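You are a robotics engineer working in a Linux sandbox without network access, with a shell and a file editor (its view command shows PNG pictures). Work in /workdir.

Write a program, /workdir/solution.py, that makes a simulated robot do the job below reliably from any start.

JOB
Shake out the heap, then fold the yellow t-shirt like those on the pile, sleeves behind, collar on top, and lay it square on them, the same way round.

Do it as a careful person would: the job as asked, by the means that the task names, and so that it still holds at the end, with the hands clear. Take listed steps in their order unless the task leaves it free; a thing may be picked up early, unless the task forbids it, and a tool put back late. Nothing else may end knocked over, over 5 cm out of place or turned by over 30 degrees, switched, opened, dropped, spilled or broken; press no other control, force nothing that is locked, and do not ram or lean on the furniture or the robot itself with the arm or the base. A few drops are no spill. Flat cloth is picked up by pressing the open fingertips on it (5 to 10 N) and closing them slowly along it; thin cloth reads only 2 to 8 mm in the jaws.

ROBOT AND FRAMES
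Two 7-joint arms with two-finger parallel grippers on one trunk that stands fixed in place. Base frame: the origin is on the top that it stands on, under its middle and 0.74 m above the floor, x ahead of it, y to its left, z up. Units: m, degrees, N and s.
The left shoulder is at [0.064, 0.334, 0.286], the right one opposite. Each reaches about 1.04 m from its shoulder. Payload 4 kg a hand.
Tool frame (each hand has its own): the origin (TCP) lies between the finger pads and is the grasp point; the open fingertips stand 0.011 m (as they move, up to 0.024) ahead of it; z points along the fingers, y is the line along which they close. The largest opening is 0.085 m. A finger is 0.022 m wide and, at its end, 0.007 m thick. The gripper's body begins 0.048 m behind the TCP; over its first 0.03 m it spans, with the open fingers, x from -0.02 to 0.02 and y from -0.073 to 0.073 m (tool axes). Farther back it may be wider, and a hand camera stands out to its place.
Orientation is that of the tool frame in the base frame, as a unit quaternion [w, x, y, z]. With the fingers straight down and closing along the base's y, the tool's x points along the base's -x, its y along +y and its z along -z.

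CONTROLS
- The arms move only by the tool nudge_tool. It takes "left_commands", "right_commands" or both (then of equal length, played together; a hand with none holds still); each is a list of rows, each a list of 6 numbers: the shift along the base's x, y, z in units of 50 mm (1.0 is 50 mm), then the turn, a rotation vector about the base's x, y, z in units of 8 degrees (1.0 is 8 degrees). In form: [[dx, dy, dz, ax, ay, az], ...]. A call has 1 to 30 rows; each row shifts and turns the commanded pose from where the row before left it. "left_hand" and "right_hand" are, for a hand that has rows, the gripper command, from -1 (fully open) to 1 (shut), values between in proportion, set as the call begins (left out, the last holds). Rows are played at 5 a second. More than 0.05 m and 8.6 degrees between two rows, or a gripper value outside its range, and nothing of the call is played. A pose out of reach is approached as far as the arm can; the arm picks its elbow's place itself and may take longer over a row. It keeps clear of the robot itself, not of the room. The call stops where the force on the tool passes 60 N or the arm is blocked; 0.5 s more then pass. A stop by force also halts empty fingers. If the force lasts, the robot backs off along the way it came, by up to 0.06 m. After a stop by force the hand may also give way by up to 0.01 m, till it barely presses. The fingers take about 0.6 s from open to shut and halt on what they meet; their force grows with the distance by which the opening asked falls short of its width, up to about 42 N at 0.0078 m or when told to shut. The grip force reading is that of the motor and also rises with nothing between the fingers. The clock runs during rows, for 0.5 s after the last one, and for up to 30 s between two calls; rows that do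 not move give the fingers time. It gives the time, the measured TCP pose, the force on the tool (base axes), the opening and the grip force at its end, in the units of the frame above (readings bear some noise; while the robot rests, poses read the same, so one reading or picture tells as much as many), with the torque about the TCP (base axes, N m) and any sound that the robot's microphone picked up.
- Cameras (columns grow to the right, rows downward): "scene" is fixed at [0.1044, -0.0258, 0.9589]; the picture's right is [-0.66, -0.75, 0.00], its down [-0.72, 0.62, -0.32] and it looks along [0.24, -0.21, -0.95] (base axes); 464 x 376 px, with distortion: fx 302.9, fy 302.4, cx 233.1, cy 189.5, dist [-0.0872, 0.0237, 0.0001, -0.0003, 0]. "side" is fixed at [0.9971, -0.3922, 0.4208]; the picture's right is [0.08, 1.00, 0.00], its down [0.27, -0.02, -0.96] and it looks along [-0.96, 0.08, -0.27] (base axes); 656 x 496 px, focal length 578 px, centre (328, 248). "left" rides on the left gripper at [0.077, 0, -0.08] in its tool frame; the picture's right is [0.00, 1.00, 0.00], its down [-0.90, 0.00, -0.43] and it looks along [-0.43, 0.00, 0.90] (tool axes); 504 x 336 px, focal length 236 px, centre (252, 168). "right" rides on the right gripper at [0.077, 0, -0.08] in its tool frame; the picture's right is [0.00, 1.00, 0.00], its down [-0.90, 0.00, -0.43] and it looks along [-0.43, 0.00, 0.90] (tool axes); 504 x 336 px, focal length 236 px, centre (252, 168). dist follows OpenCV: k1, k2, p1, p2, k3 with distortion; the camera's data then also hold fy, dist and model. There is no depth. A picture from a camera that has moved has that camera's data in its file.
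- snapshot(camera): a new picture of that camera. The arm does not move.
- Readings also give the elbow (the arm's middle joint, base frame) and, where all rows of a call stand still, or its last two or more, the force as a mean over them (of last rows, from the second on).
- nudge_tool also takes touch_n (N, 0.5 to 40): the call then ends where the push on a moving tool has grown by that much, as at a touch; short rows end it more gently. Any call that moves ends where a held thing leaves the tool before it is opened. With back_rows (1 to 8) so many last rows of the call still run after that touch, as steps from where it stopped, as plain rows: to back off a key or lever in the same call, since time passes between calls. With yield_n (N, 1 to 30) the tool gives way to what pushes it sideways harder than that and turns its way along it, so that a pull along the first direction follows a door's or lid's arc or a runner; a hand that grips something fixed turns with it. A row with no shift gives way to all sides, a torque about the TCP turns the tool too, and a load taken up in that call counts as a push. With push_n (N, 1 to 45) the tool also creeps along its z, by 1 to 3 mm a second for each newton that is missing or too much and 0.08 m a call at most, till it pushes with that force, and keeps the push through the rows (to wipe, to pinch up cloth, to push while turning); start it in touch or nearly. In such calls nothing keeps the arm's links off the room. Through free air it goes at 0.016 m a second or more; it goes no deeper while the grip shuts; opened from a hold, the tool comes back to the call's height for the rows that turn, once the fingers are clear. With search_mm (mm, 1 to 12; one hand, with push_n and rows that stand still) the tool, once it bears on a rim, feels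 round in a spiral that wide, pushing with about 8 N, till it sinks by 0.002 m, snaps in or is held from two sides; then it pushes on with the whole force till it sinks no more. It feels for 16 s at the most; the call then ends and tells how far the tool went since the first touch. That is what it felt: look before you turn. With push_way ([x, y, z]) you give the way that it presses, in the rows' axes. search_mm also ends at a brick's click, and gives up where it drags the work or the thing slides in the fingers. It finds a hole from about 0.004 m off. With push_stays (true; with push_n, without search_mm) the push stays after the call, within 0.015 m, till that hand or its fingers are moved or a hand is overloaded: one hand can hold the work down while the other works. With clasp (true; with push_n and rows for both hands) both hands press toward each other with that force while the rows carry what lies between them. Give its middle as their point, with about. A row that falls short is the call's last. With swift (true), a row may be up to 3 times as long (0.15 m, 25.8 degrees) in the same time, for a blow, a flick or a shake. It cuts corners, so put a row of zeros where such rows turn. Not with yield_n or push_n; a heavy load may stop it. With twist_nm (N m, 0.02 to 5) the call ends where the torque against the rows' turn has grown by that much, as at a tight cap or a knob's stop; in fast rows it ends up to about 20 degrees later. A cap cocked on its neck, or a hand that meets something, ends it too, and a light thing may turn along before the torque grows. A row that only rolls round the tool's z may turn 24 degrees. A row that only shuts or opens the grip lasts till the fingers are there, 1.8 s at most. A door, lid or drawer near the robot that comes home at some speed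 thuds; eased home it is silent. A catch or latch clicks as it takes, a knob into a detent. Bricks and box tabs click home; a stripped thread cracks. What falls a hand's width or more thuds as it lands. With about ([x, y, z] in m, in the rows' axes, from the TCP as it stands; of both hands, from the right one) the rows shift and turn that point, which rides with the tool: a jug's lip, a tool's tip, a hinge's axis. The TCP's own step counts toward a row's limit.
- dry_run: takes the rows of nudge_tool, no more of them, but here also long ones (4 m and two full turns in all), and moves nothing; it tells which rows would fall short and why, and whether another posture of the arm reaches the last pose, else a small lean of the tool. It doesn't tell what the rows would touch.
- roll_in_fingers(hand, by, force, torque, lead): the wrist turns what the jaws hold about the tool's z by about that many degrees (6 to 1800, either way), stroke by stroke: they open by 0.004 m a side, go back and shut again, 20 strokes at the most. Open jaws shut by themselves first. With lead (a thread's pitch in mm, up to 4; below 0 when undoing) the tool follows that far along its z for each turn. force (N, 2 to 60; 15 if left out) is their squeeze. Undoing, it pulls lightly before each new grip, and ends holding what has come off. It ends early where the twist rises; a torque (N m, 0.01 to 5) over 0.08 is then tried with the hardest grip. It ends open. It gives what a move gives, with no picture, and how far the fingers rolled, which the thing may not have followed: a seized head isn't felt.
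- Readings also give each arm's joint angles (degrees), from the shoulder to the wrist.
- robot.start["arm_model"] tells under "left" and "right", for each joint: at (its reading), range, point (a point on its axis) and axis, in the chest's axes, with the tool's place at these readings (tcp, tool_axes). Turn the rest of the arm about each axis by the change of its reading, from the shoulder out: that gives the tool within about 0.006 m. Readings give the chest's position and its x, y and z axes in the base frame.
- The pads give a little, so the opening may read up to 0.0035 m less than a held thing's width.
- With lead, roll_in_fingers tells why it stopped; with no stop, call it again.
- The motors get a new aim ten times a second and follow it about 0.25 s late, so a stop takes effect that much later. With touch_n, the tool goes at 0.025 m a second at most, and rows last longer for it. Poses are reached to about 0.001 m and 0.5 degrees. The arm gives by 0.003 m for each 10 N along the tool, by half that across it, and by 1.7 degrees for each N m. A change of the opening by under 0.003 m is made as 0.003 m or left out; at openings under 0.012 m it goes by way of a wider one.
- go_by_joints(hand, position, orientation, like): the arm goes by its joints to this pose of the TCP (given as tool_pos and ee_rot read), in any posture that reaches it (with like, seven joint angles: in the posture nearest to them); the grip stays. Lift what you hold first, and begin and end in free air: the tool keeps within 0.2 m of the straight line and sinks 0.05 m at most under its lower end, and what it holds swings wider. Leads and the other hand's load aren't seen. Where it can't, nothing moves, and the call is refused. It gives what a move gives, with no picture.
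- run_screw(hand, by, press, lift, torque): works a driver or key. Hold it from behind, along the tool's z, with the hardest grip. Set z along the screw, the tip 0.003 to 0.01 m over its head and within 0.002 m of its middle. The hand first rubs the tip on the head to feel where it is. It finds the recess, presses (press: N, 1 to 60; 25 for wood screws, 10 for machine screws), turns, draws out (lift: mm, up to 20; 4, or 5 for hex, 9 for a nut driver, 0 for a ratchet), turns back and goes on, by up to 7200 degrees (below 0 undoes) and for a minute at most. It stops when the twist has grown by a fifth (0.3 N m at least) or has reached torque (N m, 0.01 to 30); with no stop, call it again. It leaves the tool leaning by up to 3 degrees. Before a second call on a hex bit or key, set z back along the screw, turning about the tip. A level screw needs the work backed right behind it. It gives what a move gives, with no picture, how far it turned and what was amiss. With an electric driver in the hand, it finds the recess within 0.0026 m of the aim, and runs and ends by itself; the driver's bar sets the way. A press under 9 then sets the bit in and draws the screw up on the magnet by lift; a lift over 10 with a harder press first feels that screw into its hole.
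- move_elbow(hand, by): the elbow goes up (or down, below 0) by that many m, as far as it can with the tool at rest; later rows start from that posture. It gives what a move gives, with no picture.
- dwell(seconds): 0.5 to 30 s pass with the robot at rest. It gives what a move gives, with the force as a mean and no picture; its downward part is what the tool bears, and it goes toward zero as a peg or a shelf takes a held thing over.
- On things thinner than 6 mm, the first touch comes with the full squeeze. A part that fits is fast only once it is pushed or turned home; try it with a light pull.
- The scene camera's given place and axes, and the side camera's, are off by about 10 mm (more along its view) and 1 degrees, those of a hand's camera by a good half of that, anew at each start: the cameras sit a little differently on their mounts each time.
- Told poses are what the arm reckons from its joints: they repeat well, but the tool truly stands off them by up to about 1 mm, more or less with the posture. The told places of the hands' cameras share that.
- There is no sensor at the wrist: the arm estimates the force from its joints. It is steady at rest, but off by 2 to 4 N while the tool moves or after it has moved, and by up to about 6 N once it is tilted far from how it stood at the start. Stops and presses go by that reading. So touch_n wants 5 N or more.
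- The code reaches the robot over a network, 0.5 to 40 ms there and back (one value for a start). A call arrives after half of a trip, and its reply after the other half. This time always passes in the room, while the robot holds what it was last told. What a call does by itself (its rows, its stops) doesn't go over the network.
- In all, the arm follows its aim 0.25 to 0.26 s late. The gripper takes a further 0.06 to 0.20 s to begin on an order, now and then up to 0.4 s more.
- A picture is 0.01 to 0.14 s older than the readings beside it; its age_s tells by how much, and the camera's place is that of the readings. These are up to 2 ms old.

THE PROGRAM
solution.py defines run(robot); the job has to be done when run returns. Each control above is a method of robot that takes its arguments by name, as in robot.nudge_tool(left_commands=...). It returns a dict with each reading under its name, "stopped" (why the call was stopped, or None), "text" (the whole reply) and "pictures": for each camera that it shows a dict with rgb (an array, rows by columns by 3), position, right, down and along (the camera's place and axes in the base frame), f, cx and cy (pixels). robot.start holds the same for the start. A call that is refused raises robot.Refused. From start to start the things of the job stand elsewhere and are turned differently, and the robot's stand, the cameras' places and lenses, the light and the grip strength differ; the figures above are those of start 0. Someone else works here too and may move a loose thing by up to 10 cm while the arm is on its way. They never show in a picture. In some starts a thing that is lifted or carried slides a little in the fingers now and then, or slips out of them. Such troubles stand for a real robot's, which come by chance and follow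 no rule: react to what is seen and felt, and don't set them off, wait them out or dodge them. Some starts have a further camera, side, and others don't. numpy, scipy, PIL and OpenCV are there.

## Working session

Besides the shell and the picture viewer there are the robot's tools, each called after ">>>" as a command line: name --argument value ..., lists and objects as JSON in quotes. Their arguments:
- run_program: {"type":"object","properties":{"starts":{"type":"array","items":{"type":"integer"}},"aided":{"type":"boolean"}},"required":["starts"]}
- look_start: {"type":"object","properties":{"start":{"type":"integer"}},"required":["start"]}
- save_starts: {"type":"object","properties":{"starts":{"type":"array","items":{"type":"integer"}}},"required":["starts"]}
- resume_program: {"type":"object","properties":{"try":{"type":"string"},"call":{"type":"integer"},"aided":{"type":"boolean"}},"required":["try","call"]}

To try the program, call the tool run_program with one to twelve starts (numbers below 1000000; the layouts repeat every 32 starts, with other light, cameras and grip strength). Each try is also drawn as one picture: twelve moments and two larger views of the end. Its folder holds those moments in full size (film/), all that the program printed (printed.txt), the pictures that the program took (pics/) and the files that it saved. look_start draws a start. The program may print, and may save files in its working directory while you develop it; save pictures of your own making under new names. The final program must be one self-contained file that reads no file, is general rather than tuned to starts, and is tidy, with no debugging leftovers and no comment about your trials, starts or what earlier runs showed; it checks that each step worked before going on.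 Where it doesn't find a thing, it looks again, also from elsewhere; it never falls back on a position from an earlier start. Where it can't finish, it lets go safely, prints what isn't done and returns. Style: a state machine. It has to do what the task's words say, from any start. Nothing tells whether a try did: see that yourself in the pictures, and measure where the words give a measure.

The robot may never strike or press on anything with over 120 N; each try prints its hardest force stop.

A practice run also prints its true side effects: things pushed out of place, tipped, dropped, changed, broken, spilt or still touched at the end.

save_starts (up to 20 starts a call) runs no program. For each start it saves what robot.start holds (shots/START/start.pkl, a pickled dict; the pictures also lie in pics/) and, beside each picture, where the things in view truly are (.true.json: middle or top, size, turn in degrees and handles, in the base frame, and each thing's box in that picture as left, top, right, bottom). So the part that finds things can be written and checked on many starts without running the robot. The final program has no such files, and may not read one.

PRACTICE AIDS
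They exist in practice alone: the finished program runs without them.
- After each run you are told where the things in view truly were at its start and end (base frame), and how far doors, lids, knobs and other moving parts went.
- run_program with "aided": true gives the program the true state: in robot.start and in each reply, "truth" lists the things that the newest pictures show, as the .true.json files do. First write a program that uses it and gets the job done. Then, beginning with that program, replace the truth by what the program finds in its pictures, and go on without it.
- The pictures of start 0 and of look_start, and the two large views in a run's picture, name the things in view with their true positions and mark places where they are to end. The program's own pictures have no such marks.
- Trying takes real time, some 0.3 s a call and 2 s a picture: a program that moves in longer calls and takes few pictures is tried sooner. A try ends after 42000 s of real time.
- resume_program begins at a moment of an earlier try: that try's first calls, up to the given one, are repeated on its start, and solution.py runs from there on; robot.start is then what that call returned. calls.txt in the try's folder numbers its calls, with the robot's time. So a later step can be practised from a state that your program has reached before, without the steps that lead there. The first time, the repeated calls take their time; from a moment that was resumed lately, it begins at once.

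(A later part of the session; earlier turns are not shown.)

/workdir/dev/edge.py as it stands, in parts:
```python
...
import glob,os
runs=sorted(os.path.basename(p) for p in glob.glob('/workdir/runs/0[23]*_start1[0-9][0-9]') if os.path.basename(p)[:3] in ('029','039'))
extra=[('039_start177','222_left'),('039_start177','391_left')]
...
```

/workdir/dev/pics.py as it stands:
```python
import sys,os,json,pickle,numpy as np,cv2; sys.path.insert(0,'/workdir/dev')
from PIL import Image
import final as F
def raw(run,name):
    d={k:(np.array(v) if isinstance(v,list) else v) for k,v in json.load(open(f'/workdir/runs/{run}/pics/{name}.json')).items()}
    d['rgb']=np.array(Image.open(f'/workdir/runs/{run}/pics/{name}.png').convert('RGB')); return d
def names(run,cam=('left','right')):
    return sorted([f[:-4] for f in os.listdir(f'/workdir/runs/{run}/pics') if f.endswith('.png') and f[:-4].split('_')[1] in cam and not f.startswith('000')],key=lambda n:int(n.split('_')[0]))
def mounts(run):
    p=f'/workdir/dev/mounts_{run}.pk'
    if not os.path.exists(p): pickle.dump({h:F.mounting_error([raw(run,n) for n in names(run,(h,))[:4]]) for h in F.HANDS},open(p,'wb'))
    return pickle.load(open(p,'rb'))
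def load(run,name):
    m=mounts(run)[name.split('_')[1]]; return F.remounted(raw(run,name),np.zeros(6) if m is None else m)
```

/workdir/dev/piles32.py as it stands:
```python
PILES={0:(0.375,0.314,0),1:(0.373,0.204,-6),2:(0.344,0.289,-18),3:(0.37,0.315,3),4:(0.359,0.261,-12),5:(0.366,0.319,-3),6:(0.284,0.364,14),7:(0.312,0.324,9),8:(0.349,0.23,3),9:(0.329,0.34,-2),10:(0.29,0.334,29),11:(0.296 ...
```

View /workdir/view/a.png

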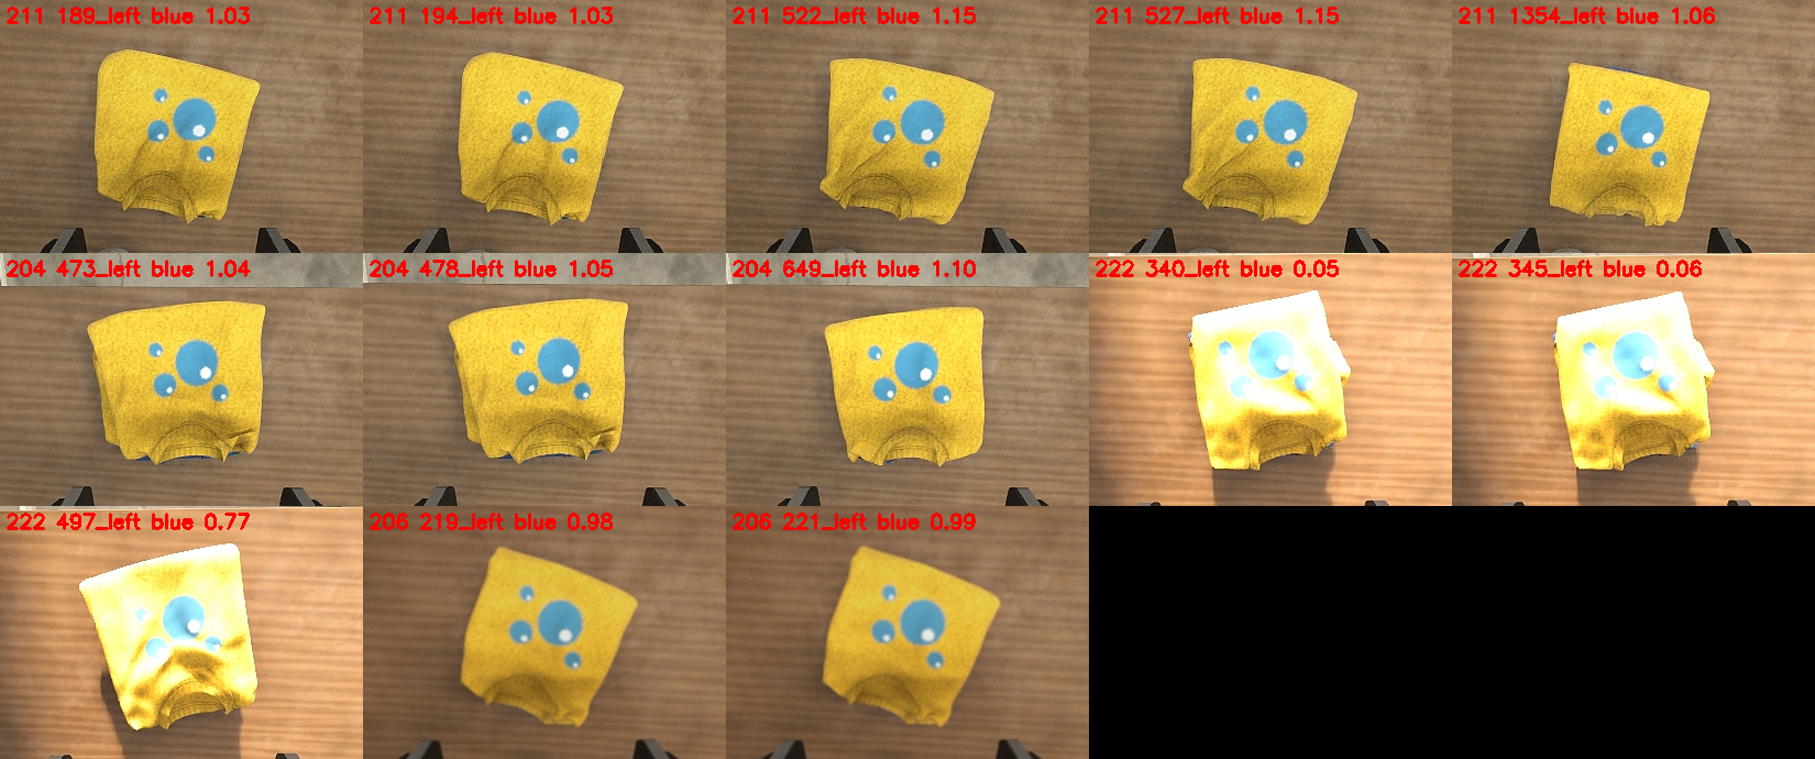

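View /workdir/runs/041_start206/film.png

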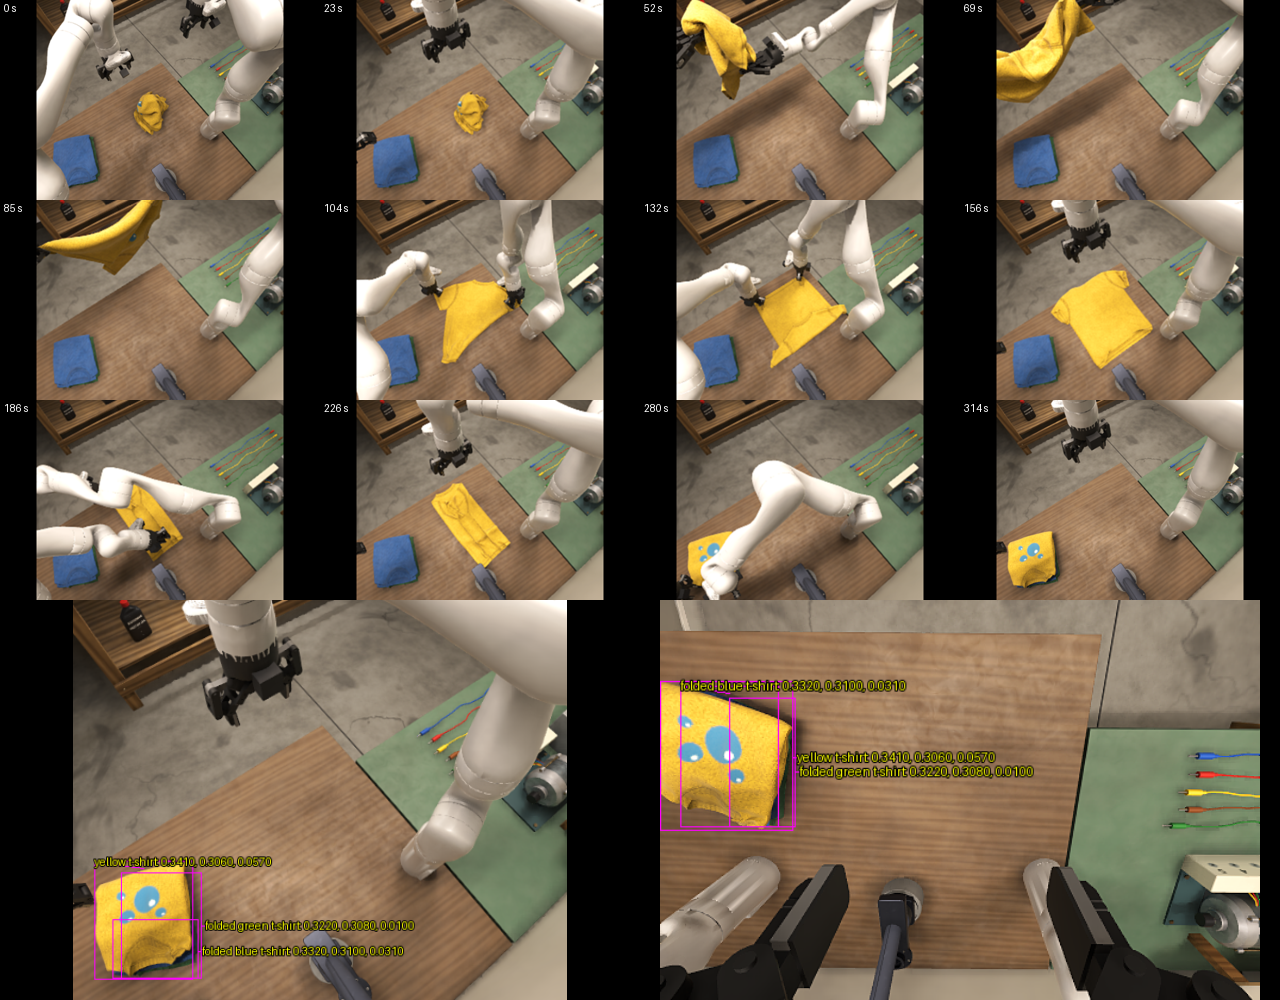

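```bash
cd /workdir; cmp solution.py dev/final_v11.py && echo "solution.py is the file that ran in batch 041"; rm -rf __pycache__; cat runs/041_*/printed.txt | sort | uniq -c; cd dev; sed "s/('029','039')/('041',)/; s/^extra=.*/extra=[]/" edge.py > edge2.py; python3 edge2.py | cut -c1-130
```

```text
solution.py is the file that ran in batch 041
      1 DRAPE: the shirt does not lie flat.
      1 FOLD_HALF: a hand did not get where it was sent.
      2 INSPECT: its edges are off those of the pile.
      1 INSPECT: something sticks out at a side.
      1 INSPECT: the front with the collar is not on top.
     19 LAY_OUT: the laid shirt shows no known outline.
      1 RECOVER: a hand did not get where it was sent.
     12 The shirt lies folded on the pile.
```

```bash
cd /workdir/dev; sed -i "s#0\[23\]\*_start1\[0-9\]\[0-9\]#041_start*#" edge2.py; python3 edge2.py | cut -c1-130
```

```text
041_start192 196_left ptp own [8, 4, 6] pile [8, 4, 6] stick [2. 2.] edges 9 size 16 fill 0.96
041_start195 204_left ptp own [5, 11, 6] pile [6, 9, 5] stick [3. 5.] edges 9 size 16 fill 0.96
041_start198 180_left ptp own [13, 10, 2] pile [13, 10, 2] stick [7. 4.] edges 5 size 4 fill 0.94
041_start202 259_left ptp own [3, 7, 5] pile [3, 7, 5] stick [2. 3.] edges 11 size 13 fill 0.96
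041_start203 194_left ptp own [7, 8, 6] pile [4, 9, 12] stick [2. 4.] edges 17 size 14 fill 0.96
041_start204 649_left ptp own [5, 7, 7] pile [9, 6, 5] stick [3. 2.] edges 9 size 14 fill 0.95
041_start206 221_left ptp own [7, 10, 8] pile [8, 10, 8] stick [2. 4.] edges 12 size 15 fill 0.96
041_start208 254_left ptp own [9, 8, 8] pile [20, 12, 8] stick [1. 2.] edges 9 size 14 fill 0.94
041_start211 1354_left ptp own [4, 12, 5] pile [5, 11, 5] stick [2. 5.] edges 11 size 12 fill 0.97
041_start213 178_left ptp own [7, 5, 11] pile [8, 6, 11] stick [3. 2.] edges 23 size 17 fill 0.94
041_start218 178_left ptp own [3, 12, 8] pile [6, 9, 8] stick [1. 8.] edges 7 size 7 fill 0.96
041_start222 497_left ptp own [10, 5, 18] pile [6, 7, 15] stick [6. 3.] edges 4 size 9 fill 0.96
```

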